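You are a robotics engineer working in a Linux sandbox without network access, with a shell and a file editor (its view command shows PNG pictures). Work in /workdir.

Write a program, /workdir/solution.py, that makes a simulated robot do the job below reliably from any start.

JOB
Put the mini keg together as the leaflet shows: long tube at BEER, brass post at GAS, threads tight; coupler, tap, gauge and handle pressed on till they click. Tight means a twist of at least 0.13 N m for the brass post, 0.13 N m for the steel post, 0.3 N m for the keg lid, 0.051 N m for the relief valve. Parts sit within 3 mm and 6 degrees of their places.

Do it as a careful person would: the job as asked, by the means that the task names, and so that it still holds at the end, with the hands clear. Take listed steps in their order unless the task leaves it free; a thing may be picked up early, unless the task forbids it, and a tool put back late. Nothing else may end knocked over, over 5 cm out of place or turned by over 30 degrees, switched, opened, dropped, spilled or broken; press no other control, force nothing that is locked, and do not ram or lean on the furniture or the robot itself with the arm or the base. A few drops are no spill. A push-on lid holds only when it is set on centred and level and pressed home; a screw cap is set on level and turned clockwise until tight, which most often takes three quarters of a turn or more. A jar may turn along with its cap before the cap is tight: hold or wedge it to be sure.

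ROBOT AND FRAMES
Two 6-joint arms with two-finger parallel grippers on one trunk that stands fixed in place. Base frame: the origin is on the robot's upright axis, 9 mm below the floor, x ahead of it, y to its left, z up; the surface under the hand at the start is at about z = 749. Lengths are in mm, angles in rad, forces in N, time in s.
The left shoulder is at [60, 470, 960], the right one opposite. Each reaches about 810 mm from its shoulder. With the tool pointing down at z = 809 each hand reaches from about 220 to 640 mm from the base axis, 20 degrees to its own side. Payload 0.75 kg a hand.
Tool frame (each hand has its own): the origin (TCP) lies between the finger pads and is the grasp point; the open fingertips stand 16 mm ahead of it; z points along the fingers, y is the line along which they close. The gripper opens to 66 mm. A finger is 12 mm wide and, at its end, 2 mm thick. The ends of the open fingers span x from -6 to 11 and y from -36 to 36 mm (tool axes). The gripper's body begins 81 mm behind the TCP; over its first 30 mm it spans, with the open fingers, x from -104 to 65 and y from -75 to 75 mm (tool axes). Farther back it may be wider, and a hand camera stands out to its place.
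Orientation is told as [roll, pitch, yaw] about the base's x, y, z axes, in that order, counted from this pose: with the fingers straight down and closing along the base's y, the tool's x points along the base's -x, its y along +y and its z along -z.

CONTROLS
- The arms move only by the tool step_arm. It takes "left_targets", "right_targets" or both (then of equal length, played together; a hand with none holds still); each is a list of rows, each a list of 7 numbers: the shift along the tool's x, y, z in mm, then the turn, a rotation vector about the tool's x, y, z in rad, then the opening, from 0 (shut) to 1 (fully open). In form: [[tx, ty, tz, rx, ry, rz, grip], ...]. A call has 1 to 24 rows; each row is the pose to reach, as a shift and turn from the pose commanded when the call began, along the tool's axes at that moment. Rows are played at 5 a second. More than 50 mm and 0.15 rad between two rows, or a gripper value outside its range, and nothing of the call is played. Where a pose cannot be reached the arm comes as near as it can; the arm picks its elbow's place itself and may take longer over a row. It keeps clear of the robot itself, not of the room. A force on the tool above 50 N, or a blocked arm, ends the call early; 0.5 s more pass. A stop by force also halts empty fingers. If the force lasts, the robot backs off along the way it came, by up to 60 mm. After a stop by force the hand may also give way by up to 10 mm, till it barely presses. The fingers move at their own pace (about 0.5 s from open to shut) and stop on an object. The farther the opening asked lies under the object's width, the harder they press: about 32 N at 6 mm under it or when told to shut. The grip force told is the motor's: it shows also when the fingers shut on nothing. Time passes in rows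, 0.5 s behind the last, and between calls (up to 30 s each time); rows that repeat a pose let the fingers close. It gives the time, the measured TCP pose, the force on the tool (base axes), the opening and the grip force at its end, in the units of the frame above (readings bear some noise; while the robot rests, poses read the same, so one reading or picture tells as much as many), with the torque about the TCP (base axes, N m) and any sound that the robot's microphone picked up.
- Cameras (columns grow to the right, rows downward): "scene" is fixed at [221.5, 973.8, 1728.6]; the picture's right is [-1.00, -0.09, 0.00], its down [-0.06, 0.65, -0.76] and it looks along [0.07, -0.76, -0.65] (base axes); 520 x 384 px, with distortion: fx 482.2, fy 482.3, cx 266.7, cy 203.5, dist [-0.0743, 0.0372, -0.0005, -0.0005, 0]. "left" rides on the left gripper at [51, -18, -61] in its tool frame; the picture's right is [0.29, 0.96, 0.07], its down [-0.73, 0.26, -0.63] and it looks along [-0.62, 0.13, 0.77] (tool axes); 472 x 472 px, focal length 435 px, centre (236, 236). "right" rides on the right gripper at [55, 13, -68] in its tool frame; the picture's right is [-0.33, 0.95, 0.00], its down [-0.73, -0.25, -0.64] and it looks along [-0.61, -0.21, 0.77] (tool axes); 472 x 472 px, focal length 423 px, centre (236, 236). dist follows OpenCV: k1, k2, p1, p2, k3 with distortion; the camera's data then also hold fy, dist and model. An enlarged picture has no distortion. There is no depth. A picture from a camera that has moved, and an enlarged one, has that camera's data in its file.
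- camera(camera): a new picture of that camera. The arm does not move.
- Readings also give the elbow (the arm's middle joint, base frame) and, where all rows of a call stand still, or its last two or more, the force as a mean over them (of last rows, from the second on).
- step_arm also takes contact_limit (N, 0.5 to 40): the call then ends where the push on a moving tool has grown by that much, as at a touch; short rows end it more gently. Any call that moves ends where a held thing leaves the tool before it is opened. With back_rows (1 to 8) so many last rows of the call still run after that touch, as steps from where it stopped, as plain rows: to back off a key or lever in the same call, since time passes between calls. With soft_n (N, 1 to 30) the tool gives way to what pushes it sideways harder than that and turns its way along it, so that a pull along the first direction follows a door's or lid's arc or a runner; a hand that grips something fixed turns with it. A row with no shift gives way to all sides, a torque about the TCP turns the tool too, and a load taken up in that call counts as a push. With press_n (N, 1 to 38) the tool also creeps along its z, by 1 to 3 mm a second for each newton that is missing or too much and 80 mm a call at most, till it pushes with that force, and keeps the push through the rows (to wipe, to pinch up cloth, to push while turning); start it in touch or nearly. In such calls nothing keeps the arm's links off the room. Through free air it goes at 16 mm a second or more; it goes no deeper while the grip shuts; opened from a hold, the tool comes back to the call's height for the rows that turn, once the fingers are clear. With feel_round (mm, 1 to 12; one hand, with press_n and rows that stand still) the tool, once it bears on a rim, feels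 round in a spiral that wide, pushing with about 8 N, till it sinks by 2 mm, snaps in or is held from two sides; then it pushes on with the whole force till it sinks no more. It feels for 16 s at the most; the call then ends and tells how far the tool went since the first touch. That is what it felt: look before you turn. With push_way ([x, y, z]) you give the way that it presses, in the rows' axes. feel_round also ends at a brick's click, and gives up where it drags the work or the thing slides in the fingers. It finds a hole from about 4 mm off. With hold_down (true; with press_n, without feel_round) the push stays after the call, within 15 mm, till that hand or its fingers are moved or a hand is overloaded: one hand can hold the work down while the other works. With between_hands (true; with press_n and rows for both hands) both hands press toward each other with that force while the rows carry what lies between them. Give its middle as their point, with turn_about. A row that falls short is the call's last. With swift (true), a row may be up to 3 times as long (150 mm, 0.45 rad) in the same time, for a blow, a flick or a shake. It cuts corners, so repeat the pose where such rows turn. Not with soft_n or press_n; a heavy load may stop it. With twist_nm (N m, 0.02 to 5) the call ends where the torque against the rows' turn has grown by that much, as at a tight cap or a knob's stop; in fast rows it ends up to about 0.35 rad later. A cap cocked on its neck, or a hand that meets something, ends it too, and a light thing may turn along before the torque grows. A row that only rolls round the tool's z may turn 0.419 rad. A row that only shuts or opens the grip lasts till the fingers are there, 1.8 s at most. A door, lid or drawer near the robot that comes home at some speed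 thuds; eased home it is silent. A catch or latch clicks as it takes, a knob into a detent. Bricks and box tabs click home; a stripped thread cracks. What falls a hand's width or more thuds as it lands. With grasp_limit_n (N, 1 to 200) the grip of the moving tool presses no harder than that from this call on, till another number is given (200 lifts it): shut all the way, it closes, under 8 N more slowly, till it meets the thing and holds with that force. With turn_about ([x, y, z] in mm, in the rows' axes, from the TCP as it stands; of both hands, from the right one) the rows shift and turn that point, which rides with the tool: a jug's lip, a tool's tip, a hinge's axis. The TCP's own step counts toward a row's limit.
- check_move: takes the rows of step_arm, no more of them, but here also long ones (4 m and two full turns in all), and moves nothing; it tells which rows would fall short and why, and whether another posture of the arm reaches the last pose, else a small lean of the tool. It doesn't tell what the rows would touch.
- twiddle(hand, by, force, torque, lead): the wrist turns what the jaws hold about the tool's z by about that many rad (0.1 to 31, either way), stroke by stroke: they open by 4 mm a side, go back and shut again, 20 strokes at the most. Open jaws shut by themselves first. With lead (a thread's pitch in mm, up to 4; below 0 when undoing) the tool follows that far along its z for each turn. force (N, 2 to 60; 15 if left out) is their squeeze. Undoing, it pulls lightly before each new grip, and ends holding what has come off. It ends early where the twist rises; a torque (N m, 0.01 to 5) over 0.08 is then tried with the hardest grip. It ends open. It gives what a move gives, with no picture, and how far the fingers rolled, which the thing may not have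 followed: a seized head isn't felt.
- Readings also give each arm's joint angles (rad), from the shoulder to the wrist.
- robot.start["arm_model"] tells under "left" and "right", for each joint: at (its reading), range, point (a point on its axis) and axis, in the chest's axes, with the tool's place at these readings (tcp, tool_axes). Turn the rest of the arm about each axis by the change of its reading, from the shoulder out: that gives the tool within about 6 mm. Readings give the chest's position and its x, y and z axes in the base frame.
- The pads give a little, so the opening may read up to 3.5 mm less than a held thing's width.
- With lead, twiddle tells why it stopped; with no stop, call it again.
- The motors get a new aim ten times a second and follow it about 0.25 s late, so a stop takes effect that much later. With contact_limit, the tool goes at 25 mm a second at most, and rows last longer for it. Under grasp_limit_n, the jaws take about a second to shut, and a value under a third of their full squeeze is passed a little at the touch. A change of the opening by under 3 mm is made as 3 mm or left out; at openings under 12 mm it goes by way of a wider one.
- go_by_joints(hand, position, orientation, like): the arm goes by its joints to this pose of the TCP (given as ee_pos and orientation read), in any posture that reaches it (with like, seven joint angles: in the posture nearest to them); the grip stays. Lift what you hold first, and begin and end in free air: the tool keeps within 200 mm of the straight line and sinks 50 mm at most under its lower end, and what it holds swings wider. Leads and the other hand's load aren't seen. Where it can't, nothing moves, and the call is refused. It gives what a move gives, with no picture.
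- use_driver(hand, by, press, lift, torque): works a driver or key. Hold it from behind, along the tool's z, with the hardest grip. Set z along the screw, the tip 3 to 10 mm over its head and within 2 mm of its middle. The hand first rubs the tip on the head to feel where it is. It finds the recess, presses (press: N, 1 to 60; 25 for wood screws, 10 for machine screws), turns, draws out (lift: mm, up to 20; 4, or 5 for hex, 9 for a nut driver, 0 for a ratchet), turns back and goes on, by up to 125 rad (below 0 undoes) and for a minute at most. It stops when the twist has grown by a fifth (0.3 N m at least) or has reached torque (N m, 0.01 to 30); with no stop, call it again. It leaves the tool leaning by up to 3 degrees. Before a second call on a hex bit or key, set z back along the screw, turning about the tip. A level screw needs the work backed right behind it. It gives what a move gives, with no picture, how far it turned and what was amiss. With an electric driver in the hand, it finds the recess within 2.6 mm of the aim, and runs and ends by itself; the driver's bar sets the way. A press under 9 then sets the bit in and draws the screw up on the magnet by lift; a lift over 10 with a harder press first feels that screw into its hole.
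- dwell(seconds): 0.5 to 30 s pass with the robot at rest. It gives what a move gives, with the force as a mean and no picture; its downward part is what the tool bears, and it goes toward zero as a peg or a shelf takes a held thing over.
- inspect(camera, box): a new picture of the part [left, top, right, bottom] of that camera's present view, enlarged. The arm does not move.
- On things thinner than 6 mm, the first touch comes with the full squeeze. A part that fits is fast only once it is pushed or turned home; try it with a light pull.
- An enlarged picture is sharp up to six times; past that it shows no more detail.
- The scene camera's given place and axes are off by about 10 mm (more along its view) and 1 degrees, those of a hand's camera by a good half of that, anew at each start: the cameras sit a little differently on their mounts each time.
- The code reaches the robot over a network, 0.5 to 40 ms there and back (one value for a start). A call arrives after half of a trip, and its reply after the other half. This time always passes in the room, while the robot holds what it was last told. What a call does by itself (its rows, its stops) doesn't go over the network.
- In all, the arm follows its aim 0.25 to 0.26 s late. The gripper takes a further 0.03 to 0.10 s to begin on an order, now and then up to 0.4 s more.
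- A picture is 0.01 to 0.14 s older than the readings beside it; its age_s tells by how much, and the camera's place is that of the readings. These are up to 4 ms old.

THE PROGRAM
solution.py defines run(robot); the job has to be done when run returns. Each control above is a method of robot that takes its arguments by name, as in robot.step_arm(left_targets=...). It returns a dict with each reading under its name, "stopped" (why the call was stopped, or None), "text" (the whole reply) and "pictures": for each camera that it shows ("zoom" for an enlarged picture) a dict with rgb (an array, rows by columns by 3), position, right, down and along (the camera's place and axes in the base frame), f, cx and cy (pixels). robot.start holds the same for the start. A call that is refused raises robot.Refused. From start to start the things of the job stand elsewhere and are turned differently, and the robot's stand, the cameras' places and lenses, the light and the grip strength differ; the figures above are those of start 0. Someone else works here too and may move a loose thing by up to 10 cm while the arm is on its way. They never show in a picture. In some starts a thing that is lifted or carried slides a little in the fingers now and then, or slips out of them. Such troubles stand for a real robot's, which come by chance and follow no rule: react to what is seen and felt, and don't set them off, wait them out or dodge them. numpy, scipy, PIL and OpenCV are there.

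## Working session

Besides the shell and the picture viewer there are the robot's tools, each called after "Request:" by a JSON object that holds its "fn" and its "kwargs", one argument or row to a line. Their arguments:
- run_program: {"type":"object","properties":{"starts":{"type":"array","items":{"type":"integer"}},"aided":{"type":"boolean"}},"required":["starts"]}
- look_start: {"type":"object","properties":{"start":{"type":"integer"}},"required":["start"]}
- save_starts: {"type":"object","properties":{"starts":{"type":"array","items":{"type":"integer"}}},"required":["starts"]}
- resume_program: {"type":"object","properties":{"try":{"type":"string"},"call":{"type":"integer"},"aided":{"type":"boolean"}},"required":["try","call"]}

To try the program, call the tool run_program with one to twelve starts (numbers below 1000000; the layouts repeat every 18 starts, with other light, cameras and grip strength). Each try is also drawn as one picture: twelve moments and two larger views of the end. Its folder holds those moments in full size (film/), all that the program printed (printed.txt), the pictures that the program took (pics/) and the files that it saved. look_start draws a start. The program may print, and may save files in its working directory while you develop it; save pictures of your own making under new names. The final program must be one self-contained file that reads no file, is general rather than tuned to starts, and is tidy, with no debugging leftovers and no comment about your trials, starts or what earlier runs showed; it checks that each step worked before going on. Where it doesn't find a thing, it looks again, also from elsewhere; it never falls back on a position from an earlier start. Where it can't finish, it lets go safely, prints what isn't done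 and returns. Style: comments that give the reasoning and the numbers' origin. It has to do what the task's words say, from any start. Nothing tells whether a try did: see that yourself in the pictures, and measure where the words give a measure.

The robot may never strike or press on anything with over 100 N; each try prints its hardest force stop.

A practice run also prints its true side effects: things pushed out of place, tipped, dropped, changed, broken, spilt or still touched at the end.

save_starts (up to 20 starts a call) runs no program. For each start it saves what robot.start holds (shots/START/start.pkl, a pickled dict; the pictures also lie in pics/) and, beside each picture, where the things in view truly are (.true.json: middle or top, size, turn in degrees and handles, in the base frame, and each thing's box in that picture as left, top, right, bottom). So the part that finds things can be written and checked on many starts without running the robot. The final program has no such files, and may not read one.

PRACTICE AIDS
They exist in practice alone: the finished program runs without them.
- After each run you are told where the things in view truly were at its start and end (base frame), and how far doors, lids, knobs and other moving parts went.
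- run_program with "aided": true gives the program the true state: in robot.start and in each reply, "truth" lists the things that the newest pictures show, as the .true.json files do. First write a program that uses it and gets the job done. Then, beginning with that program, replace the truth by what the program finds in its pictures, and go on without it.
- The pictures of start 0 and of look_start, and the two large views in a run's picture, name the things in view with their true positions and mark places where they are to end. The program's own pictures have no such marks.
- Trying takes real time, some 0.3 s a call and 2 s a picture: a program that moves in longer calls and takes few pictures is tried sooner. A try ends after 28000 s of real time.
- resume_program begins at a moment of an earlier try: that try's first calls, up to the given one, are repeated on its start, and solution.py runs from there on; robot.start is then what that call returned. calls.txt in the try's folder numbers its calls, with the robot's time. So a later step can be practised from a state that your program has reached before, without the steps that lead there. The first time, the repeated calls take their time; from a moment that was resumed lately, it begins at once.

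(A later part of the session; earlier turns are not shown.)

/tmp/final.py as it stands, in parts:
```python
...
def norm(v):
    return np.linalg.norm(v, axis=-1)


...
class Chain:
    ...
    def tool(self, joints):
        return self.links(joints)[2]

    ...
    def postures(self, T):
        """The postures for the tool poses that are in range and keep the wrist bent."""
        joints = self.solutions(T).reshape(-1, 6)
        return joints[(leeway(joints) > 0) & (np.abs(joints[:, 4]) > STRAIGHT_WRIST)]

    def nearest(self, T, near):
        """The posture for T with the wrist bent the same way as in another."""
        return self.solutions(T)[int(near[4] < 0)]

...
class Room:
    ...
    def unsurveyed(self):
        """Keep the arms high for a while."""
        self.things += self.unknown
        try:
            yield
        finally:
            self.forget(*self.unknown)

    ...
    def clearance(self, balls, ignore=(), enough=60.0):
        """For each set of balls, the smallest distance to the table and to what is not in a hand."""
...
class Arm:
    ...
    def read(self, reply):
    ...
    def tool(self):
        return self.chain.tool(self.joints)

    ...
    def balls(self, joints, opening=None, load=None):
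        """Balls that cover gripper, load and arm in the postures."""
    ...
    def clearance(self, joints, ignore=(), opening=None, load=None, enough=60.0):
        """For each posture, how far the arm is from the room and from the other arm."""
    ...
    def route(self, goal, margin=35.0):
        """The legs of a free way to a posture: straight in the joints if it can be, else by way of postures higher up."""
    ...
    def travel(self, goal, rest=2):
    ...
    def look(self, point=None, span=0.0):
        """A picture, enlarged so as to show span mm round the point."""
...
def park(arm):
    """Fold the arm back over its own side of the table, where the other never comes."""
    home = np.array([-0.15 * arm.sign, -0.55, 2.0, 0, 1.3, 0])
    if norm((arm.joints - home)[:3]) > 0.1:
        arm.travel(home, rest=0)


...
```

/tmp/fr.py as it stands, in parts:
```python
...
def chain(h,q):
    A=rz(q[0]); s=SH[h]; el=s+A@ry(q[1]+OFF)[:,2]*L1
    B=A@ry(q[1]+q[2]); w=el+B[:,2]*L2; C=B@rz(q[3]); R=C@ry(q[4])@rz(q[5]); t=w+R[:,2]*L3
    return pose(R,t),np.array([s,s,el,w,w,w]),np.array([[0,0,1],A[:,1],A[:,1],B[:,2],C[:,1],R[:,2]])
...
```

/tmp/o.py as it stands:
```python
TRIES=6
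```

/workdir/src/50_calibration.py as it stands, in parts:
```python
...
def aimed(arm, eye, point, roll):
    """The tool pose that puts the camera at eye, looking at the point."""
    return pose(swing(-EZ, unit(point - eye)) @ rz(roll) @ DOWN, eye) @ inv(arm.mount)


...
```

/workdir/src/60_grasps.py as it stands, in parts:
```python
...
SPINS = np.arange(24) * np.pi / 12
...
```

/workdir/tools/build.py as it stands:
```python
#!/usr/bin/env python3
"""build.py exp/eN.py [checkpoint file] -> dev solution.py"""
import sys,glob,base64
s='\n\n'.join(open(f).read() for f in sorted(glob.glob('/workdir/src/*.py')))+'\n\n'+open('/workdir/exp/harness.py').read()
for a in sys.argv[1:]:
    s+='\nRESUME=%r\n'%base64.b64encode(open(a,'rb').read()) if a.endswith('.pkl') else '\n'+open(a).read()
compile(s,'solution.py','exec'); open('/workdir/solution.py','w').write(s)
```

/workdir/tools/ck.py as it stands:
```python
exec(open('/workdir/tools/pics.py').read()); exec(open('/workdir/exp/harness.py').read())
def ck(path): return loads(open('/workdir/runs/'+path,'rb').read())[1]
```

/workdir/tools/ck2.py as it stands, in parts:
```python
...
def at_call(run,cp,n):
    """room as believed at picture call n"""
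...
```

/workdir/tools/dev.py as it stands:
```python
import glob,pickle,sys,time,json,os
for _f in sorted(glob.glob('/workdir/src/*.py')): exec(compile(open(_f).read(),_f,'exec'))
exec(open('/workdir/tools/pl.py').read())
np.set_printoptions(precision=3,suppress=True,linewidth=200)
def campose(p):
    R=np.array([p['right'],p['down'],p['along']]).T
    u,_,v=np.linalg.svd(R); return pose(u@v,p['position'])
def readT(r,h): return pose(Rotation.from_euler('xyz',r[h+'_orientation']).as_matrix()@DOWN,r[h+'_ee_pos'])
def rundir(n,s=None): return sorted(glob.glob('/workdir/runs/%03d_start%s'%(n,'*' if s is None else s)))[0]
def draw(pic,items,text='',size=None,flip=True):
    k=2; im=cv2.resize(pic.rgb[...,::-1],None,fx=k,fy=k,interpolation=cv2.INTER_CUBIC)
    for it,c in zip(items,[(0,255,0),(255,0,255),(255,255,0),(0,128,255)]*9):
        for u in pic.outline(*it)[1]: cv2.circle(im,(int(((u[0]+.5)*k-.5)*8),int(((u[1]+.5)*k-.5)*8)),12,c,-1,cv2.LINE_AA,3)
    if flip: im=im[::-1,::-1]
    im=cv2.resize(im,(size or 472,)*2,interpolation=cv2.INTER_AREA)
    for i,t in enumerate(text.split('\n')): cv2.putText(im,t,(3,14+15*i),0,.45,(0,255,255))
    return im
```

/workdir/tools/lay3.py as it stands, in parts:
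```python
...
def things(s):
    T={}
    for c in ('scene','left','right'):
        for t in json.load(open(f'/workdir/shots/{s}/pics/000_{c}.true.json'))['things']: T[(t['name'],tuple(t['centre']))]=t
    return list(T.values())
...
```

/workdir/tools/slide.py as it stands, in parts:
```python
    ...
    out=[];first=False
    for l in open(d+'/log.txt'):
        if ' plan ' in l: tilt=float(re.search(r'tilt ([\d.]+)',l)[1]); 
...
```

```bash
cd /workdir && tools/L 047 59 153 153 | cut -c1-400; python3 - <<'E'
exec(open('/workdir/tools/ck2.py').read())
def gaps(arm,J,load=None):
    room=arm.room; b=arm.balls(J,None,load)
    G={t if t=='table' else t.name:room.clearance(b,[o for o in room.things+['table'] if o is not t]) for t in room.things+['table']}
    G['other']=arm.clearance(J,room.things+['table'])
    return {k:np.round(v).tolist() for k,v in G.items() if v.min()<40}
for run,cp,n in (('047_start50','p9',1538),('047_start52','p11',1481)):
    room,P=at_call(run,cp,n); arm=room.arms[1]
    print([ (a.joints.round(2),a.tool[:3,3].round()) for a in room.arms])
    home=np.array([-0.15 * arm.sign, -0.55, 2.0, 0, 1.3, 0])
    print(gaps(arm,np.linspace(arm.joints,home,12)))
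    t=time.time()
    for a in room.arms:
        try: print(a.side,len(a.route(np.array([-0.15 * a.sign, -0.55, 2.0, 0, 1.3, 0]))))
        except Trouble as e: print(e)
    print(time.time()-t)
room,P=at_call('047_start52','p3',534)
print([ (a.joints.round(2),a.tool[:3,3].round()) for a in room.arms],room.keg.place)
E
tools/L 047 52 500 533 | grep -v " aim \| lower " | cut -c1-130 | tail -8;  python3 tools/pics.py 047:52 4 380 531 532 533 534 -o
```

```text
#153 >> step_arm None {'left hand out of reach, approached as far as the arm can': "row 8 (row 8: the arm would meet the robot's body; short by 3.0 mm
[(array([-0.94,  0.36,  1.26,  0.03,  1.2 ,  1.7 ]), array([ 374.,   56., 1017.])), (array([ 1.53,  0.71,  1.5 , -1.68,  1.42, -1.82]), array([274.,  41., 969.]))]
{'keg': [60.0, 40.0, 38.0, 58.0, 60.0, 60.0, 60.0, 60.0, 60.0, 60.0, 60.0, 60.0], 'poppet': [60.0, 31.0, 54.0, 60.0, 60.0, 60.0, 60.0, 60.0, 60.0, 60.0, 60.0, 60.0], 'steel post': [60.0, 27.0, 48.0, 60.0, 60.0, 60.0, 60.0, 60.0, 60.0, 60.0, 60.0, 60.0], 'valve': [60.0, 60.0, 36.0, 59.0, 60.0, 60.0, 60.0, 60.0, 60.0, 60.0, 60.0, 60.0], 'coupler': [60.0, 60.0, 39.0, 42.0, 48.0, 57.0, 60.0, 60.0, 60.0, 60.0, 60.0, 60.0], 'tap': [56.0, -1.0, 27.0, 60.0, 60.0, 60.0, 60.0, 60.0, 60.0, 60.0, 60.0, 60.0], 'other': [42.0, 2.0, 13.0, 14.0, 55.0, 60.0, 60.0, 60.0, 60.0, 60.0, 60.0, 60.0]}
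left 1
right 3
0.6100633144378662
[(array([-0.98,  0.12,  1.49,  0.02,  1.15,  1.66]), array([ 329.,   87., 1049.])), (array([ 1.58,  0.9 ,  1.14, -1.68,  1.86, -1.71]), array([ 234.,   45., 1012.]))]
{'keg': [43.0, 26.0, 41.0, 60.0, 60.0, 60.0, 60.0, 60.0, 60.0, 60.0, 60.0, 60.0], 'lid': [60.0, 49.0, 34.0, 56.0, 60.0, 60.0, 60.0, 60.0, 60.0, 60.0, 60.0, 60.0], 'valve': [60.0, 60.0, 27.0, 39.0, 60.0, 60.0, 60.0, 60.0, 60.0, 60.0, 60.0, 60.0], 'coupler': [60.0, 60.0, 25.0, 26.0, 60.0, 60.0, 60.0, 60.0, 60.0, 60.0, 60.0, 60.0], 'gauge': [60.0, 37.0, 15.0, -5.0, 29.0, 60.0, 60.0, 60.0, 60.0, 60.0, 60.0, 60.0], 'handle': [58.0, -1.0, 4.0, 46.0, 60.0, 60.0, 60.0, 60.0, 60.0, 60.0, 60.0, 60.0], 'other': [42.0, 6.0, -9.0, 0.0, 35.0, 60.0, 60.0, 60.0, 60.0, 60.0, 60.0, 60.0]}
left 1
the right arm has no free way
0.8827121257781982
[(array([-1.52,  0.6 ,  1.33,  1.07,  1.16,  1.32]), array([253., -67., 963.])), (array([ 0.65, -0.92,  2.5 ,  0.64,  1.21, -0.49]), array([ 128., -278., 1034.]))] [290.828 -12.615 885.016]
#513 CHECKPOINT p3 513
#513 ===== brass post
#513 stand [290. -10. 885.01] 0.0 0.19 0.19 []
#519 examine brass post 0.53 [0.62 0.60 0.82] [0.44 0.12 0.10] [-1. -0.01 0.00]
#519 plan brass post left 1.81 True tilt 1.04 18.57 [262.41 -69.68 891.71] 1.0
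#521 relook 0.78 159.59 [-0.57 -0.59 -0.40 -0.00 0.00 0.01]
#524 in [0.88 -0.18 0.40]
#526 squeeze brass post 17.4 18.57 [0. 0. 0.]
4
```

View /tmp/m.png

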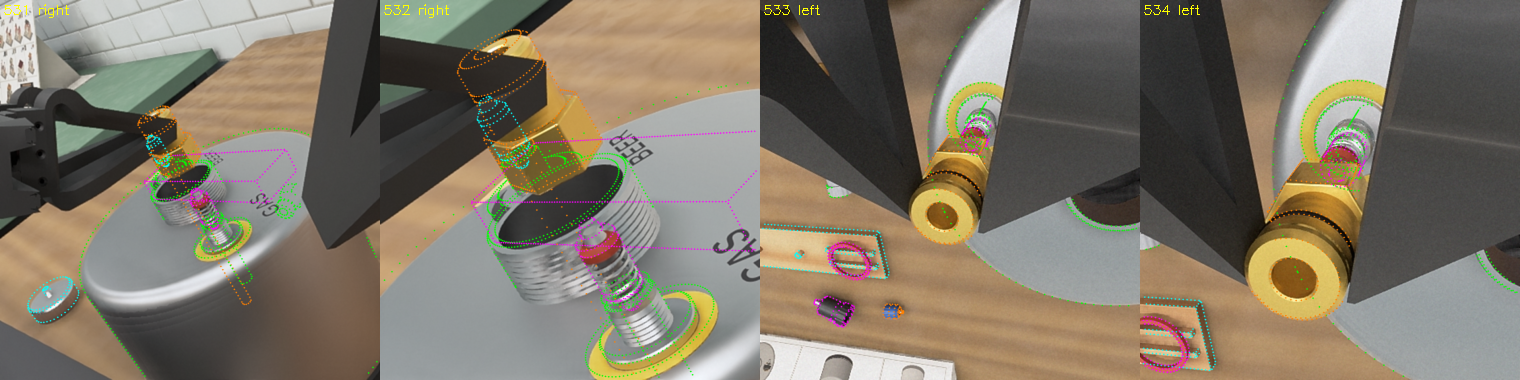

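```bash
cd /workdir && printf "TRIES=3\nSTOP='keg'\nBANK='found'\n" > /tmp/o.py; python3 tools/build.py exp/job.py /tmp/o.py; for r in 041 044; do grep -c "drag keg" runs/${r}_start*/log.txt | sed 's/runs\///; s/\/log.txt//' | tr '\n' ' '; done
```

```text
041_start20:1 041_start24:1 041_start25:0 041_start31:1 041_start32:1 041_start33:1 041_start34:1 041_start35:1 041_start36:1 041_start37:1 044_start37:1 044_start38:3 044_start39:1 044_start40:1 044_start41:1 044_start42:1 044_start43:0 044_start44:1 044_start45:1 044_start46:1 044_start47:1 044_start48:1 
```

Request:
{"fn": "run_program", "kwargs": {
  "starts": [50,58,54],
  "aided": true
}}

```text
start 50: the program ran to its end; ended at 46 s after 41 calls; force stops 0; side effects: none; picture: runs/048_start50/film.png
truly, at the start (base frame, mm): mini keg middle [474.0, -4.0, 823.0], turned 145.0 degrees; short gas tube middle [696.0, 150.0, 757.0], turned 121.0 degrees; poppet middle [529.0, 264.0, 772.0], turned -90.0 degrees; long dip tube middle [548.0, 382.0, 817.0], turned 147.0 degrees; poppet middle [519.0, 206.0, 772.0], turned -149.0 degrees; lid seal middle [607.0, -226.0, 754.0], turned -92.0 degrees; brass post middle [301.0, 129.0, 744.0], turned 137.0 degrees; gas coupler middle [475.0, -228.0, 746.0], turned 128.0 degrees; steel post middle [341.0, 239.0, 744.0], turned 140.0 degrees; beer tap middle [395.0, -278.0, 743.0], turned 172.0 degrees; keg lid middle [373.0, 435.0, 745.0], turned 124.0 degrees; relief valve middle [415.0, 152.0, 742.0], turned 162.0 degrees; pressure gauge middle [381.0, -363.0, 742.0], turned -86.0 degrees; tap handle middle [630.0, -115.0, 743.0], turned 113.0 degrees; tube rack middle [533.0, 291.0, 748.0], turned -100.0 degrees; drying board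 middle [605.0, -302.0, 743.0], turned -92.0 degrees
truly, at the end (base frame, mm): mini keg middle [374.0, -51.0, 823.0], turned 110.0 degrees; short gas tube middle [696.0, 150.0, 757.0], turned 121.0 degrees; poppet middle [529.0, 264.0, 772.0], turned -90.0 degrees; long dip tube middle [548.0, 382.0, 817.0], turned 147.0 degrees; poppet middle [519.0, 206.0, 772.0], turned -149.0 degrees; lid seal middle [607.0, -226.0, 754.0], turned -92.0 degrees; brass post middle [301.0, 129.0, 744.0], turned 137.0 degrees; gas coupler middle [475.0, -228.0, 746.0], turned 128.0 degrees; steel post middle [341.0, 239.0, 744.0], turned 140.0 degrees; beer tap middle [395.0, -278.0, 743.0], turned 172.0 degrees; keg lid middle [373.0, 435.0, 745.0], turned 124.0 degrees; relief valve middle [415.0, 152.0, 742.0], turned 162.0 degrees; pressure gauge middle [381.0, -363.0, 742.0], turned -86.0 degrees; tap handle middle [630.0, -115.0, 743.0], turned 113.0 degrees; tube rack middle [533.0, 291.0, 748.0], turned -100.0 degrees
calls 41 clock 45.8 cpu 2 wall 30

start 58: the program ran to its end; ended at 34 s after 33 calls; force stops 0; side effects: none; picture: runs/048_start58/film.png
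truly, at the start (base frame, mm): mini keg middle [507.0, 42.0, 814.0], turned -4.0 degrees; short gas tube middle [546.0, 306.0, 754.0], turned -67.0 degrees; poppet middle [493.0, 278.0, 768.0], turned -135.0 degrees; poppet middle [508.0, 226.0, 768.0], turned 69.0 degrees; lid seal middle [487.0, -159.0, 751.0], turned -88.0 degrees; brass post middle [400.0, 331.0, 742.0], turned 146.0 degrees; gas coupler middle [459.0, -402.0, 744.0], turned -2.0 degrees; steel post middle [326.0, 141.0, 742.0], turned -68.0 degrees; beer tap middle [581.0, -227.0, 741.0], turned 81.0 degrees; keg lid middle [289.0, 404.0, 744.0], turned 165.0 degrees; pressure gauge middle [565.0, -409.0, 740.0], turned -141.0 degrees; tap handle middle [411.0, -267.0, 741.0], turned -58.0 degrees; drying board middle [489.0, -228.0, 741.0], turned -88.0 degrees; tube rack middle [486.0, 302.0, 746.0], turned -74.0 degrees
truly, at the end (base frame, mm): mini keg middle [298.0, -54.0, 814.0], turned -3.0 degrees; short gas tube middle [546.0, 306.0, 754.0], turned -67.0 degrees; poppet middle [493.0, 278.0, 768.0], turned -135.0 degrees; long dip tube middle [463.0, 382.0, 809.0], turned -6.0 degrees; poppet middle [508.0, 226.0, 768.0], turned 69.0 degrees; lid seal middle [487.0, -159.0, 751.0], turned -88.0 degrees; brass post middle [400.0, 331.0, 742.0], turned 146.0 degrees; gas coupler middle [459.0, -402.0, 744.0], turned -2.0 degrees; steel post middle [326.0, 141.0, 742.0], turned -68.0 degrees; beer tap middle [581.0, -227.0, 741.0], turned 81.0 degrees; keg lid middle [289.0, 404.0, 744.0], turned 165.0 degrees; relief valve middle [437.0, 480.0, 741.0], turned 175.0 degrees; pressure gauge middle [565.0, -409.0, 740.0], turned -141.0 degrees; tap handle middle [411.0, -267.0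, 741.0], turned -58.0 degrees; drying board middle [489.0, -228.0, 741.0], turned -88.0 degrees; tube rack middle [486.0, 302.0, 746.0], turned -74.0 degrees
calls 33 clock 34.5 cpu 1 wall 24

start 54: the program ran to its end; ended at 76 s after 56 calls; force stops 0; side effects: none; picture: runs/048_start54/film.png
truly, at the start (base frame, mm): mini keg middle [440.0, -117.0, 830.0], turned -115.0 degrees; short gas tube middle [617.0, 46.0, 772.0], turned -85.0 degrees; poppet middle [507.0, 101.0, 785.0], turned 74.0 degrees; long dip tube middle [471.0, 200.0, 825.0], turned -150.0 degrees; poppet middle [525.0, 52.0, 785.0], turned 25.0 degrees; lid seal middle [447.0, -370.0, 769.0], turned -98.0 degrees; brass post middle [279.0, 132.0, 760.0], turned -163.0 degrees; gas coupler middle [519.0, -445.0, 761.0], turned 104.0 degrees; steel post middle [264.0, 30.0, 760.0], turned 171.0 degrees; beer tap middle [269.0, -130.0, 759.0], turned 132.0 degrees; keg lid middle [285.0, 212.0, 761.0], turned 82.0 degrees; relief valve middle [449.0, 285.0, 758.0], turned -124.0 degrees; pressure gauge middle [558.0, -329.0, 758.0], turned 26.0 degrees; tap handle middle [384.0, -333.0, 759.0], turned 155.0 degrees; tube rack middle [499.0, 123.0, 764.0], turned -70.0 degrees; drying board middle [438.0, -436.0, 759.0], turned -98.0 degrees
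truly, at the end (base frame, mm): mini keg middle [291.0, -130.0, 830.0], turned -160.0 degrees; short gas tube middle [617.0, 46.0, 772.0], turned -85.0 degrees; poppet middle [507.0, 101.0, 785.0], turned 74.0 degrees; long dip tube middle [471.0, 200.0, 825.0], turned -150.0 degrees; poppet middle [525.0, 52.0, 785.0], turned 25.0 degrees; lid seal middle [447.0, -370.0, 769.0], turned -98.0 degrees; brass post middle [279.0, 132.0, 760.0], turned -163.0 degrees; gas coupler middle [519.0, -445.0, 761.0], turned 104.0 degrees; steel post middle [264.0, 30.0, 760.0], turned 171.0 degrees; beer tap middle [296.0, -463.0, 759.0], turned -137.0 degrees; keg lid middle [285.0, 212.0, 761.0], turned 82.0 degrees; relief valve middle [449.0, 285.0, 758.0], turned -124.0 degrees; pressure gauge middle [558.0, -329.0, 758.0], turned 26.0 degrees; tap handle middle [384.0, -333.0, 759.0], turned 155.0 degrees; drying board middle [438.0, -436.0, 759.0], turned -98.0 degrees
calls 56 clock 76.2 cpu 4 wall 53
```

```bash
cd /workdir && for s in 50 58 54; do grep "haul\|drag" runs/048_start$s/log.txt | sed -E 's/^#[0-9]+ [0-9]+ +//; s/ +/ /g' | head -$((s==50?30:9)); done
```

```text
drag keg left [-109.199 -37.441 0. 0. 0. -0.524] 8 8 tilt 0.524
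haul [ 5.233 2.207 2.788 0.004 -0.001 0.001] [ 11.1 -10.3 -3.9] [-0.31 -0.49 0.01]
haul [ 8.713 5.735 6.295 0.01 -0.013 -0.001] [ 11.8 -10.5 -4.2] [ 0.03 -0.59 -0.11]
haul [10.885 7.548 8.568 0.011 -0.018 -0.022] [12.4 -9.4 -3.1] [ 0.26 -0.9 -0.33]
haul [14.548 8.176 9.066 0.008 -0.02 -0.035] [14.8 -8.6 -3.9] [ 0.29 -1.23 -0.46]
haul [17.355 11.001 10.87 -0.004 -0.01 -0.03 ] [14.3 -7.4 -3.4] [ 0.51 -1.22 -0.4 ]
drag keg right [-61.284 -10.32 0. 0. 0. -0.262] 5 5 tilt 0.349
haul [ 9.56 -5.075 0.456 -0.006 -0.006 -0.022] [14.3 8.8 -2. ] [ 0.3 -0.39 -0.22]
haul [11.746 -6.977 1.226 -0.009 -0.01 -0.002] [15. 7.9 -4.3] [-0.03 -0.61 0.07]
haul [11.616 -8.99 0.793 -0.006 -0.003 0.002] [13.8 6.1 -3.9] [-0.37 -0.7 0.18]
haul [12.391 -9.712 0.448 -0.001 0.01 -0.022] [12.7 5.1 -3.9] [-0.23 -0.35 0.08]
haul [11.723 -8.089 2.083 0.002 -0.006 -0.004] [12. 4.1 -5.8] [-0.21 -0.48 0.08]
drag keg left [-215.062 -100.262 0. 0. 0. 0. ] 16 16 tilt 0.349
haul [ 9.625 7.564 1.386 0.012 -0.006 0.014] [14.2 -7.9 -4.1] [-0.04 -0.19 0.01]
haul [ 9.254 10.213 0.349 0.014 0.006 0.006] [13.6 -3.8 -4.3] [ 0.22 -0.04 -0.11]
haul [ 9.703 10.069 0.333 -0.004 -0.002 0.006] [11.6 -4. -2.4] [ 0.3 0.19 -0.11]
haul [11.125 11.27 0.047 -0.006 -0. 0.012] [10. -3.7 -5.1] [ 0.29 -0.52 0.21]
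haul [9.677 8.589 0.301 0. 0.002 0.02 ] [ 9.8 -5.5 -3.1] [-0.09 -0.09 0.09]
haul [8.826 8.906 0.333 0.005 0.001 0.016] [10. -5. -3.5] [-0.03 0.07 0.05]
haul [ 8.525 8.707 0.224 -0. 0. 0.005] [10.1 -3.6 -3.2] [ 0.19 0.04 -0.08]
haul [ 8.741 8.103 0.142 -0.004 0.001 0.007] [11.4 -3.8 -4.2] [ 0.19 0.01 -0.05]
drag keg right [-147.701 -10.558 0. 0. 0. -0.785] 10 10 tilt 0.0
haul [ 3.474 -2.265 -0.363 -0.013 0.006 -0.006] [ 8.3 6.2 -1.9] [ 0.19 -0.62 -0.09]
haul [ 2.073 -3.311 -0.168 -0.004 0.006 0.003] [ 7.6 6.1 -2. ] [-0.23 -0.13 0.11]
haul [ 0.875 -3.036 0.052 -0.001 0.001 0.005] [ 8.7 5.4 -0.5] [-0.25 0.33 0.09]
haul [ 0.07 -2.448 0.272 0.003 -0.003 0.006] [ 7.3 5.8 -1.7] [-0.29 0.3 0.07]
haul [ 0.866 -2.555 -0.001 -0.001 0.001 -0.006] [ 7.1 6.4 -3.2] [ 0.1 0.03 -0.06]
haul [ 0.766 -2.442 -0.17 -0.002 -0. -0.004] [ 7.4 6.9 -2.5] [-0.18 0.27 0.04]
haul [ 1.454 -2.526 -0.254 -0.001 0.003 -0. ] [ 6.6 6. -4.3] [-0.16 -0.22 0.02]
haul [ 0.056 -2.09 -0.221 0. -0. 0.008] [ 4.9 5.6 -5.2] [-0.24 0.14 0.04]
```

```bash
cd /workdir; python3 - <<'E'
import json,glob
for s in list(range(0,18))+list(range(49,61)):
    r=None
    for f in glob.glob('/workdir/shots/%d/pics/*.true.json'%s):
        j=json.load(open(f)); j=j if isinstance(j,list) else j.get('things',j)
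        for t in j:
            if 'leaflet' in t['name']: r=(t['centre'],t['yaw'])
    print(s,r,end='; ')
E
cat > /tmp/o.py <<'E'
BANK='found'
def main(robot,room):
    for a in room.arms: park(a)
    arm=room.arms[1]
    for y in (-350,0):
        with room.unsurveyed(): arm.travel(arm.chain.nearest(aimed(arm,np.array([330,y-50,1080.]),np.array([720,y,870.]),0),arm.joints))
        robot.camera(camera='right')
        if 'mini keg leaflet' in robot.truth: break
    c=np.array(robot.truth['mini keg leaflet'][0]['centre'])
    with room.unsurveyed(): arm.travel(arm.chain.nearest(aimed(arm,np.array([330,c[1],1080.]),c,0),arm.joints))
    cv2.imwrite('leaflet.png',arm.look(c,300).rgb[:,:,::-1])
E
python3 tools/build.py exp/job.py /tmp/o.py; grep -n "def aimed" -A10 src/50_calibration.py
```

```text
0 None; 1 None; 2 None; 3 None; 4 None; 5 None; 6 None; 7 None; 8 None; 9 None; 10 None; 11 None; 12 None; 13 None; 14 None; 15 None; 16 None; 17 None; 49 None; 50 None; 51 None; 52 ([732.0, -406.0, 871.0], -94.0); 53 None; 54 None; 55 None; 56 None; 57 None; 58 None; 59 ([647.0, -214.0, 867.0], -93.0); 60 ([705.0, -434.0, 882.0], -91.0); 17:def aimed(arm, eye, point, roll):
18-    """The tool pose that puts the camera at eye, looking at the point."""
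19-    return pose(swing(-EZ, unit(point - eye)) @ rz(roll) @ DOWN, eye) @ inv(arm.mount)
20-
21-
22-def direction(azimuth, elevation):
23-    return np.array([np.cos(azimuth) * np.cos(elevation), np.sin(azimuth) * np.cos(elevation), np.sin(elevation)])
24-
25-
26-class Calibration:
27-    def __init__(self, room):
```

```bash
cd /workdir && cat > /tmp/o.py <<'E'
BANK='found'
def go(arm,eye,c):
    J=arm.chain.postures(np.array([aimed(arm,eye,c,r) for r in SPINS]))
    arm.room.things=arm.room.things[:3]
    arm.travel(J[np.argmin(norm(J-arm.joints))])
def main(robot,room):
    for a in room.arms: park(a)
    arm=room.arms[1]
    for y in (-350,0):
        go(arm,np.array([380,y-50,1100.]),np.array([720,y,870.]))
        robot.camera(camera='right')
        if 'mini keg leaflet' in robot.truth: break
    c=np.array(robot.truth['mini keg leaflet'][0]['centre'])
    go(arm,np.array([380,c[1],1100.]),c)
    cv2.imwrite('leaflet.png',arm.look(c,300).rgb[:,:,::-1])
E
python3 tools/build.py exp/job.py /tmp/o.py
```

```text
(no output)
```

Request:
{"fn": "run_program", "kwargs": {
  "starts": [49,50,52,55,57,59,60],
  "aided": true
}}

```text
start 49: the program ran to its end; ended at 8 s after 6 calls; force stops 0; side effects: none; picture: runs/049_start49/film.png
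truly, at the start (base frame, mm): mini keg middle [500.0, -13.0, 820.0], turned -86.0 degrees; short gas tube middle [559.0, 367.0, 761.0], turned -42.0 degrees; poppet middle [546.0, 193.0, 775.0], turned -139.0 degrees; long dip tube middle [537.0, 299.0, 815.0], turned 98.0 degrees; poppet middle [550.0, 141.0, 775.0], turned -53.0 degrees; lid seal middle [508.0, -264.0, 759.0], turned -86.0 degrees; brass post middle [470.0, 130.0, 749.0], turned -62.0 degrees; gas coupler middle [404.0, -179.0, 751.0], turned -76.0 degrees; steel post middle [444.0, 244.0, 749.0], turned -141.0 degrees; beer tap middle [323.0, -320.0, 749.0], turned 78.0 degrees; keg lid middle [366.0, 159.0, 751.0], turned -62.0 degrees; relief valve middle [318.0, -1.0, 748.0], turned -163.0 degrees; pressure gauge middle [566.0, -160.0, 748.0], turned -54.0 degrees; tap handle middle [604.0, -290.0, 749.0], turned 9.0 degrees; drying board middle [512.0, -331.0, 748.0], turned -86.0 degrees; tube rack middle [544.0, 217.0, 753.0], turned -85.0 degrees
truly, at the end (base frame, mm): mini keg middle [500.0, -13.0, 820.0], turned -86.0 degrees; short gas tube middle [559.0, 367.0, 761.0], turned -42.0 degrees; poppet middle [546.0, 193.0, 775.0], turned -139.0 degrees; long dip tube middle [537.0, 299.0, 815.0], turned 98.0 degrees; poppet middle [550.0, 141.0, 775.0], turned -53.0 degrees; lid seal middle [508.0, -264.0, 759.0], turned -86.0 degrees; brass post middle [470.0, 130.0, 749.0], turned -62.0 degrees; gas coupler middle [404.0, -179.0, 751.0], turned -76.0 degrees; steel post middle [444.0, 244.0, 749.0], turned -141.0 degrees; beer tap middle [323.0, -320.0, 749.0], turned 78.0 degrees; keg lid middle [366.0, 159.0, 751.0], turned -62.0 degrees; relief valve middle [318.0, -1.0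, 748.0], turned -163.0 degrees; tap handle middle [604.0, -290.0, 749.0], turned 9.0 degrees; drying board middle [512.0, -331.0, 748.0], turned -86.0 degrees; mini keg leaflet middle [834.0, -336.0, 871.0], turned -90.0 degrees
calls 6 clock 8.1 cpu 0 wall 4

start 50: the program ran to its end; ended at 8 s after 6 calls; force stops 0; side effects: none; picture: runs/049_start50/film.png
truly, at the start (base frame, mm): mini keg middle [474.0, -4.0, 823.0], turned 145.0 degrees; short gas tube middle [696.0, 150.0, 757.0], turned 121.0 degrees; poppet middle [529.0, 264.0, 772.0], turned -90.0 degrees; long dip tube middle [548.0, 382.0, 817.0], turned 147.0 degrees; poppet middle [519.0, 206.0, 772.0], turned -149.0 degrees; lid seal middle [607.0, -226.0, 754.0], turned -92.0 degrees; brass post middle [301.0, 129.0, 744.0], turned 137.0 degrees; gas coupler middle [475.0, -228.0, 746.0], turned 128.0 degrees; steel post middle [341.0, 239.0, 744.0], turned 140.0 degrees; beer tap middle [395.0, -278.0, 743.0], turned 172.0 degrees; keg lid middle [373.0, 435.0, 745.0], turned 124.0 degrees; relief valve middle [415.0, 152.0, 742.0], turned 162.0 degrees; pressure gauge middle [381.0, -363.0, 742.0], turned -86.0 degrees; tap handle middle [630.0, -115.0, 743.0], turned 113.0 degrees; tube rack middle [533.0, 291.0, 748.0], turned -100.0 degrees; drying board middle [605.0, -302.0, 743.0], turned -92.0 degrees
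truly, at the end (base frame, mm): mini keg middle [474.0, -4.0, 823.0], turned 145.0 degrees; short gas tube middle [696.0, 150.0, 757.0], turned 121.0 degrees; poppet middle [529.0, 264.0, 772.0], turned -90.0 degrees; long dip tube middle [548.0, 382.0, 817.0], turned 147.0 degrees; poppet middle [519.0, 206.0, 772.0], turned -149.0 degrees; lid seal middle [607.0, -226.0, 754.0], turned -92.0 degrees; brass post middle [301.0, 129.0, 744.0], turned 137.0 degrees; gas coupler middle [475.0, -228.0, 746.0], turned 128.0 degrees; steel post middle [341.0, 239.0, 744.0], turned 140.0 degrees; beer tap middle [395.0, -278.0, 743.0], turned 172.0 degrees; keg lid middle [373.0, 435.0, 745.0], turned 124.0 degrees; relief valve middle [415.0, 152.0, 742.0], turned 162.0 degrees; pressure gauge middle [381.0, -363.0, 742.0], turned -86.0 degrees; drying board middle [605.0, -302.0, 743.0], turned -92.0 degrees; tube rack middle [533.0, 291.0, 748.0], turned -100.0 degrees
calls 6 clock 8.2 cpu 0 wall 4

start 52: the program ran to its end; ended at 8 s after 6 calls; force stops 0; side effects: none; picture: runs/049_start52/film.png
truly, at the start (base frame, mm): mini keg middle [439.0, -92.0, 820.0], turned 65.0 degrees; short gas tube middle [624.0, 132.0, 762.0], turned 104.0 degrees; poppet middle [485.0, 219.0, 776.0], turned -142.0 degrees; long dip tube middle [481.0, 325.0, 816.0], turned -169.0 degrees; poppet middle [488.0, 166.0, 776.0], turned -42.0 degrees; lid seal middle [450.0, -287.0, 759.0], turned -95.0 degrees; brass post middle [347.0, 156.0, 750.0], turned 33.0 degrees; gas coupler middle [327.0, -269.0, 752.0], turned -104.0 degrees; steel post middle [453.0, 100.0, 750.0], turned -164.0 degrees; beer tap middle [556.0, -360.0, 749.0], turned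 -38.0 degrees; keg lid middle [258.0, 311.0, 751.0], turned -162.0 degrees; relief valve middle [297.0, 40.0, 748.0], turned -52.0 degrees; tap handle middle [408.0, -518.0, 749.0], turned -37.0 degrees; drying board middle [443.0, -354.0, 749.0], turned -95.0 degrees; tube rack middle [484.0, 243.0, 754.0], turned -87.0 degrees; mini keg leaflet middle [732.0, -406.0, 871.0], turned -94.0 degrees
truly, at the end (base frame, mm): mini keg middle [439.0, -92.0, 820.0], turned 65.0 degrees; short gas tube middle [624.0, 132.0, 762.0], turned 104.0 degrees; poppet middle [485.0, 219.0, 776.0], turned -142.0 degrees; long dip tube middle [481.0, 325.0, 816.0], turned -169.0 degrees; poppet middle [488.0, 166.0, 776.0], turned -42.0 degrees; lid seal middle [450.0, -287.0, 759.0], turned -95.0 degrees; brass post middle [347.0, 156.0, 750.0], turned 33.0 degrees; steel post middle [453.0, 100.0, 750.0], turned -164.0 degrees; beer tap middle [556.0, -360.0, 749.0], turned -38.0 degrees; keg lid middle [258.0, 311.0, 751.0], turned -162.0 degrees; relief valve middle [297.0, 40.0, 748.0], turned -52.0 degrees; tap handle middle [408.0, -518.0, 749.0], turned -37.0 degrees; drying board middle [443.0, -354.0, 749.0], turned -95.0 degrees; mini keg leaflet middle [732.0, -406.0, 871.0], turned -94.0 degrees; tube rack middle [484.0, 243.0, 754.0], turned -87.0 degrees
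calls 6 clock 7.7 cpu 0 wall 4

start 55: the program ran to its end; ended at 6 s after 6 calls; force stops 0; side effects: none; picture: runs/049_start55/film.png
truly, at the start (base frame, mm): mini keg middle [402.0, -98.0, 826.0], turned -84.0 degrees; long dip tube middle [574.0, 113.0, 821.0], turned 50.0 degrees; lid seal middle [477.0, -346.0, 761.0], turned -91.0 degrees; brass post middle [378.0, 120.0, 751.0], turned 166.0 degrees; gas coupler middle [391.0, -595.0, 753.0], turned -70.0 degrees; steel post middle [285.0, 48.0, 751.0], turned -103.0 degrees; beer tap middle [265.0, -338.0, 750.0], turned 39.0 degrees; keg lid middle [420.0, 279.0, 753.0], turned 59.0 degrees; relief valve middle [406.0, 55.0, 750.0], turned 114.0 degrees; pressure gauge middle [549.0, -478.0, 749.0], turned -138.0 degrees; tap handle middle [263.0, -437.0, 750.0], turned 125.0 degrees; drying board middle [476.0, -418.0, 750.0], turned -91.0 degrees
truly, at the end (base frame, mm): mini keg middle [402.0, -98.0, 826.0], turned -84.0 degrees; long dip tube middle [574.0, 113.0, 821.0], turned 50.0 degrees; lid seal middle [477.0, -346.0, 761.0], turned -91.0 degrees; brass post middle [378.0, 120.0, 751.0], turned 166.0 degrees; gas coupler middle [391.0, -595.0, 753.0], turned -70.0 degrees; steel post middle [285.0, 48.0, 751.0], turned -103.0 degrees; beer tap middle [265.0, -338.0, 750.0], turned 39.0 degrees; keg lid middle [420.0, 279.0, 753.0], turned 59.0 degrees; relief valve middle [406.0, 55.0, 750.0], turned 114.0 degrees; pressure gauge middle [549.0, -478.0, 749.0], turned -138.0 degrees; tap handle middle [263.0, -437.0, 750.0], turned 125.0 degrees; drying board middle [476.0, -418.0, 750.0], turned -91.0 degrees; mini keg leaflet middle [725.0, -459.0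, 878.0], turned -84.0 degrees
calls 6 clock 6.5 cpu 0 wall 4

start 57: the program ran to its end; ended at 9 s after 6 calls; force stops 0; side effects: none; picture: runs/049_start57/film.png
truly, at the start (base frame, mm): mini keg middle [530.0, 7.0, 839.0], turned 52.0 degrees; short gas tube middle [607.0, 233.0, 774.0], turned -171.0 degrees; poppet middle [523.0, 223.0, 789.0], turned -32.0 degrees; long dip tube middle [530.0, 340.0, 833.0], turned 154.0 degrees; poppet middle [520.0, 164.0, 789.0], turned -31.0 degrees; lid seal middle [497.0, -219.0, 771.0], turned -77.0 degrees; brass post middle [322.0, 40.0, 760.0], turned -82.0 degrees; gas coupler middle [645.0, -375.0, 762.0], turned -92.0 degrees; steel post middle [344.0, 253.0, 760.0], turned -81.0 degrees; beer tap middle [319.0, -139.0, 760.0], turned -30.0 degrees; keg lid middle [539.0, 455.0, 762.0], turned 109.0 degrees; relief valve middle [394.0, 242.0, 759.0], turned -60.0 degrees; pressure gauge middle [384.0, -234.0, 758.0], turned -19.0 degrees; tap handle middle [459.0, -363.0, 760.0], turned -116.0 degrees; tube rack middle [525.0, 250.0, 765.0], turned -93.0 degrees; drying board middle [514.0, -292.0, 759.0], turned -77.0 degrees
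truly, at the end (base frame, mm): mini keg middle [530.0, 7.0, 839.0], turned 52.0 degrees; short gas tube middle [607.0, 233.0, 774.0], turned -171.0 degrees; poppet middle [523.0, 223.0, 789.0], turned -32.0 degrees; long dip tube middle [530.0, 340.0, 833.0], turned 154.0 degrees; poppet middle [520.0, 164.0, 789.0], turned -31.0 degrees; lid seal middle [497.0, -219.0, 771.0], turned -77.0 degrees; brass post middle [322.0, 40.0, 760.0], turned -82.0 degrees; gas coupler middle [645.0, -375.0, 762.0], turned -92.0 degrees; steel post middle [344.0, 253.0, 760.0], turned -81.0 degrees; beer tap middle [319.0, -139.0, 760.0], turned -30.0 degrees; relief valve middle [394.0, 242.0, 759.0], turned -60.0 degrees; pressure gauge middle [384.0, -234.0, 758.0], turned -19.0 degrees; tap handle middle [459.0, -363.0, 760.0], turned -116.0 degrees; drying board middle [514.0, -292.0, 759.0], turned -77.0 degrees; tube rack middle [525.0, 250.0, 765.0], turned -93.0 degrees; mini keg leaflet middle [823.0, -156.0, 890.0], turned -82.0 degrees
calls 6 clock 9.1 cpu 0 wall 5

start 59: the program ran to its end; ended at 9 s after 6 calls; force stops 0; side effects: none; picture: runs/049_start59/film.png
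truly, at the start (base frame, mm): mini keg middle [319.0, 143.0, 825.0], turned -105.0 degrees; short gas tube middle [305.0, 414.0, 761.0], turned 95.0 degrees; poppet middle [590.0, 301.0, 776.0], turned -106.0 degrees; long dip tube middle [630.0, 409.0, 819.0], turned 53.0 degrees; poppet middle [570.0, 248.0, 776.0], turned -50.0 degrees; lid seal middle [413.0, -66.0, 758.0], turned -99.0 degrees; brass post middle [459.0, 320.0, 748.0], turned -123.0 degrees; gas coupler middle [258.0, -29.0, 750.0], turned -165.0 degrees; steel post middle [457.0, 424.0, 748.0], turned 66.0 degrees; beer tap middle [338.0, -323.0, 748.0], turned -23.0 degrees; keg lid middle [283.0, 521.0, 750.0], turned 162.0 degrees; relief valve middle [256.0, 336.0, 747.0], turned -4.0 degrees; pressure gauge middle [338.0, -110.0, 746.0], turned 74.0 degrees; tap handle middle [485.0, -156.0, 748.0], turned -169.0 degrees; drying board middle [401.0, -139.0, 747.0], turned -99.0 degrees; mini keg leaflet middle [647.0, -214.0, 867.0], turned -93.0 degrees
truly, at the end (base frame, mm): mini keg middle [319.0, 143.0, 825.0], turned -105.0 degrees; short gas tube middle [305.0, 414.0, 761.0], turned 95.0 degrees; poppet middle [590.0, 301.0, 776.0], turned -106.0 degrees; long dip tube middle [630.0, 409.0, 819.0], turned 53.0 degrees; poppet middle [570.0, 248.0, 776.0], turned -50.0 degrees; lid seal middle [413.0, -66.0, 758.0], turned -99.0 degrees; brass post middle [459.0, 320.0, 748.0], turned -123.0 degrees; gas coupler middle [258.0, -29.0, 750.0], turned -165.0 degrees; steel post middle [457.0, 424.0, 748.0], turned 66.0 degrees; keg lid middle [283.0, 521.0, 750.0], turned 162.0 degrees; relief valve middle [256.0, 336.0, 747.0], turned -4.0 degrees; pressure gauge middle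 [338.0, -110.0, 746.0], turned 74.0 degrees; tap handle middle [485.0, -156.0, 748.0], turned -169.0 degrees; mini keg leaflet middle [647.0, -214.0, 867.0], turned -93.0 degrees; drying board middle [401.0, -139.0, 747.0], turned -99.0 degrees
calls 6 clock 8.7 cpu 0 wall 5

start 60: the program ran to its end; ended at 8 s after 6 calls; force stops 0; side effects: none; picture: runs/049_start60/film.png
truly, at the start (base frame, mm): mini keg middle [397.0, -79.0, 828.0], turned -3.0 degrees; short gas tube middle [527.0, 195.0, 766.0], turned 8.0 degrees; poppet middle [565.0, 129.0, 781.0], turned 128.0 degrees; long dip tube middle [571.0, 241.0, 823.0], turned -124.0 degrees; poppet middle [562.0, 73.0, 781.0], turned -177.0 degrees; lid seal middle [537.0, -373.0, 763.0], turned -93.0 degrees; brass post middle [310.0, 89.0, 753.0], turned 19.0 degrees; gas coupler middle [416.0, -289.0, 755.0], turned -106.0 degrees; steel post middle [635.0, -108.0, 753.0], turned 69.0 degrees; beer tap middle [315.0, -261.0, 753.0], turned 151.0 degrees; keg lid middle [345.0, 282.0, 755.0], turned 112.0 degrees; relief valve middle [354.0, 178.0, 752.0], turned 122.0 degrees; pressure gauge middle [526.0, -263.0, 751.0], turned -111.0 degrees; tap handle middle [399.0, -420.0, 753.0], turned 176.0 degrees; drying board middle [533.0, -444.0, 752.0], turned -93.0 degrees; mini keg leaflet middle [705.0, -434.0, 882.0], turned -91.0 degrees
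truly, at the end (base frame, mm): mini keg middle [397.0, -79.0, 828.0], turned -3.0 degrees; short gas tube middle [527.0, 195.0, 766.0], turned 8.0 degrees; poppet middle [565.0, 129.0, 781.0], turned 128.0 degrees; long dip tube middle [571.0, 241.0, 823.0], turned -124.0 degrees; poppet middle [562.0, 73.0, 781.0], turned -177.0 degrees; lid seal middle [537.0, -373.0, 763.0], turned -93.0 degrees; brass post middle [310.0, 89.0, 753.0], turned 19.0 degrees; gas coupler middle [416.0, -289.0, 755.0], turned -106.0 degrees; beer tap middle [315.0, -261.0, 753.0], turned 151.0 degrees; keg lid middle [345.0, 282.0, 755.0], turned 112.0 degrees; relief valve middle [354.0, 178.0, 752.0], turned 122.0 degrees; pressure gauge middle [526.0, -263.0, 751.0], turned -111.0 degrees; tap handle middle [399.0, -420.0, 753.0], turned 176.0 degrees; drying board middle [533.0, -444.0, 752.0], turned -93.0 degrees; mini keg leaflet middle [705.0, -434.0, 882.0], turned -91.0 degrees
calls 6 clock 7.5 cpu 0 wall 5
```

```bash
cd /workdir && python3 - <<'E'
import cv2,glob,numpy as np
I=[cv2.resize(cv2.imread(f),(450,450))[::-1,::-1] for f in sorted(glob.glob('runs/049_start*/leaflet.png'))]
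I+=[0*I[0]]*(8-len(I)); cv2.imwrite('/tmp/m.png',np.vstack([np.hstack(I[:4]),np.hstack(I[4:])]))
E
```

```text
(no output)
```

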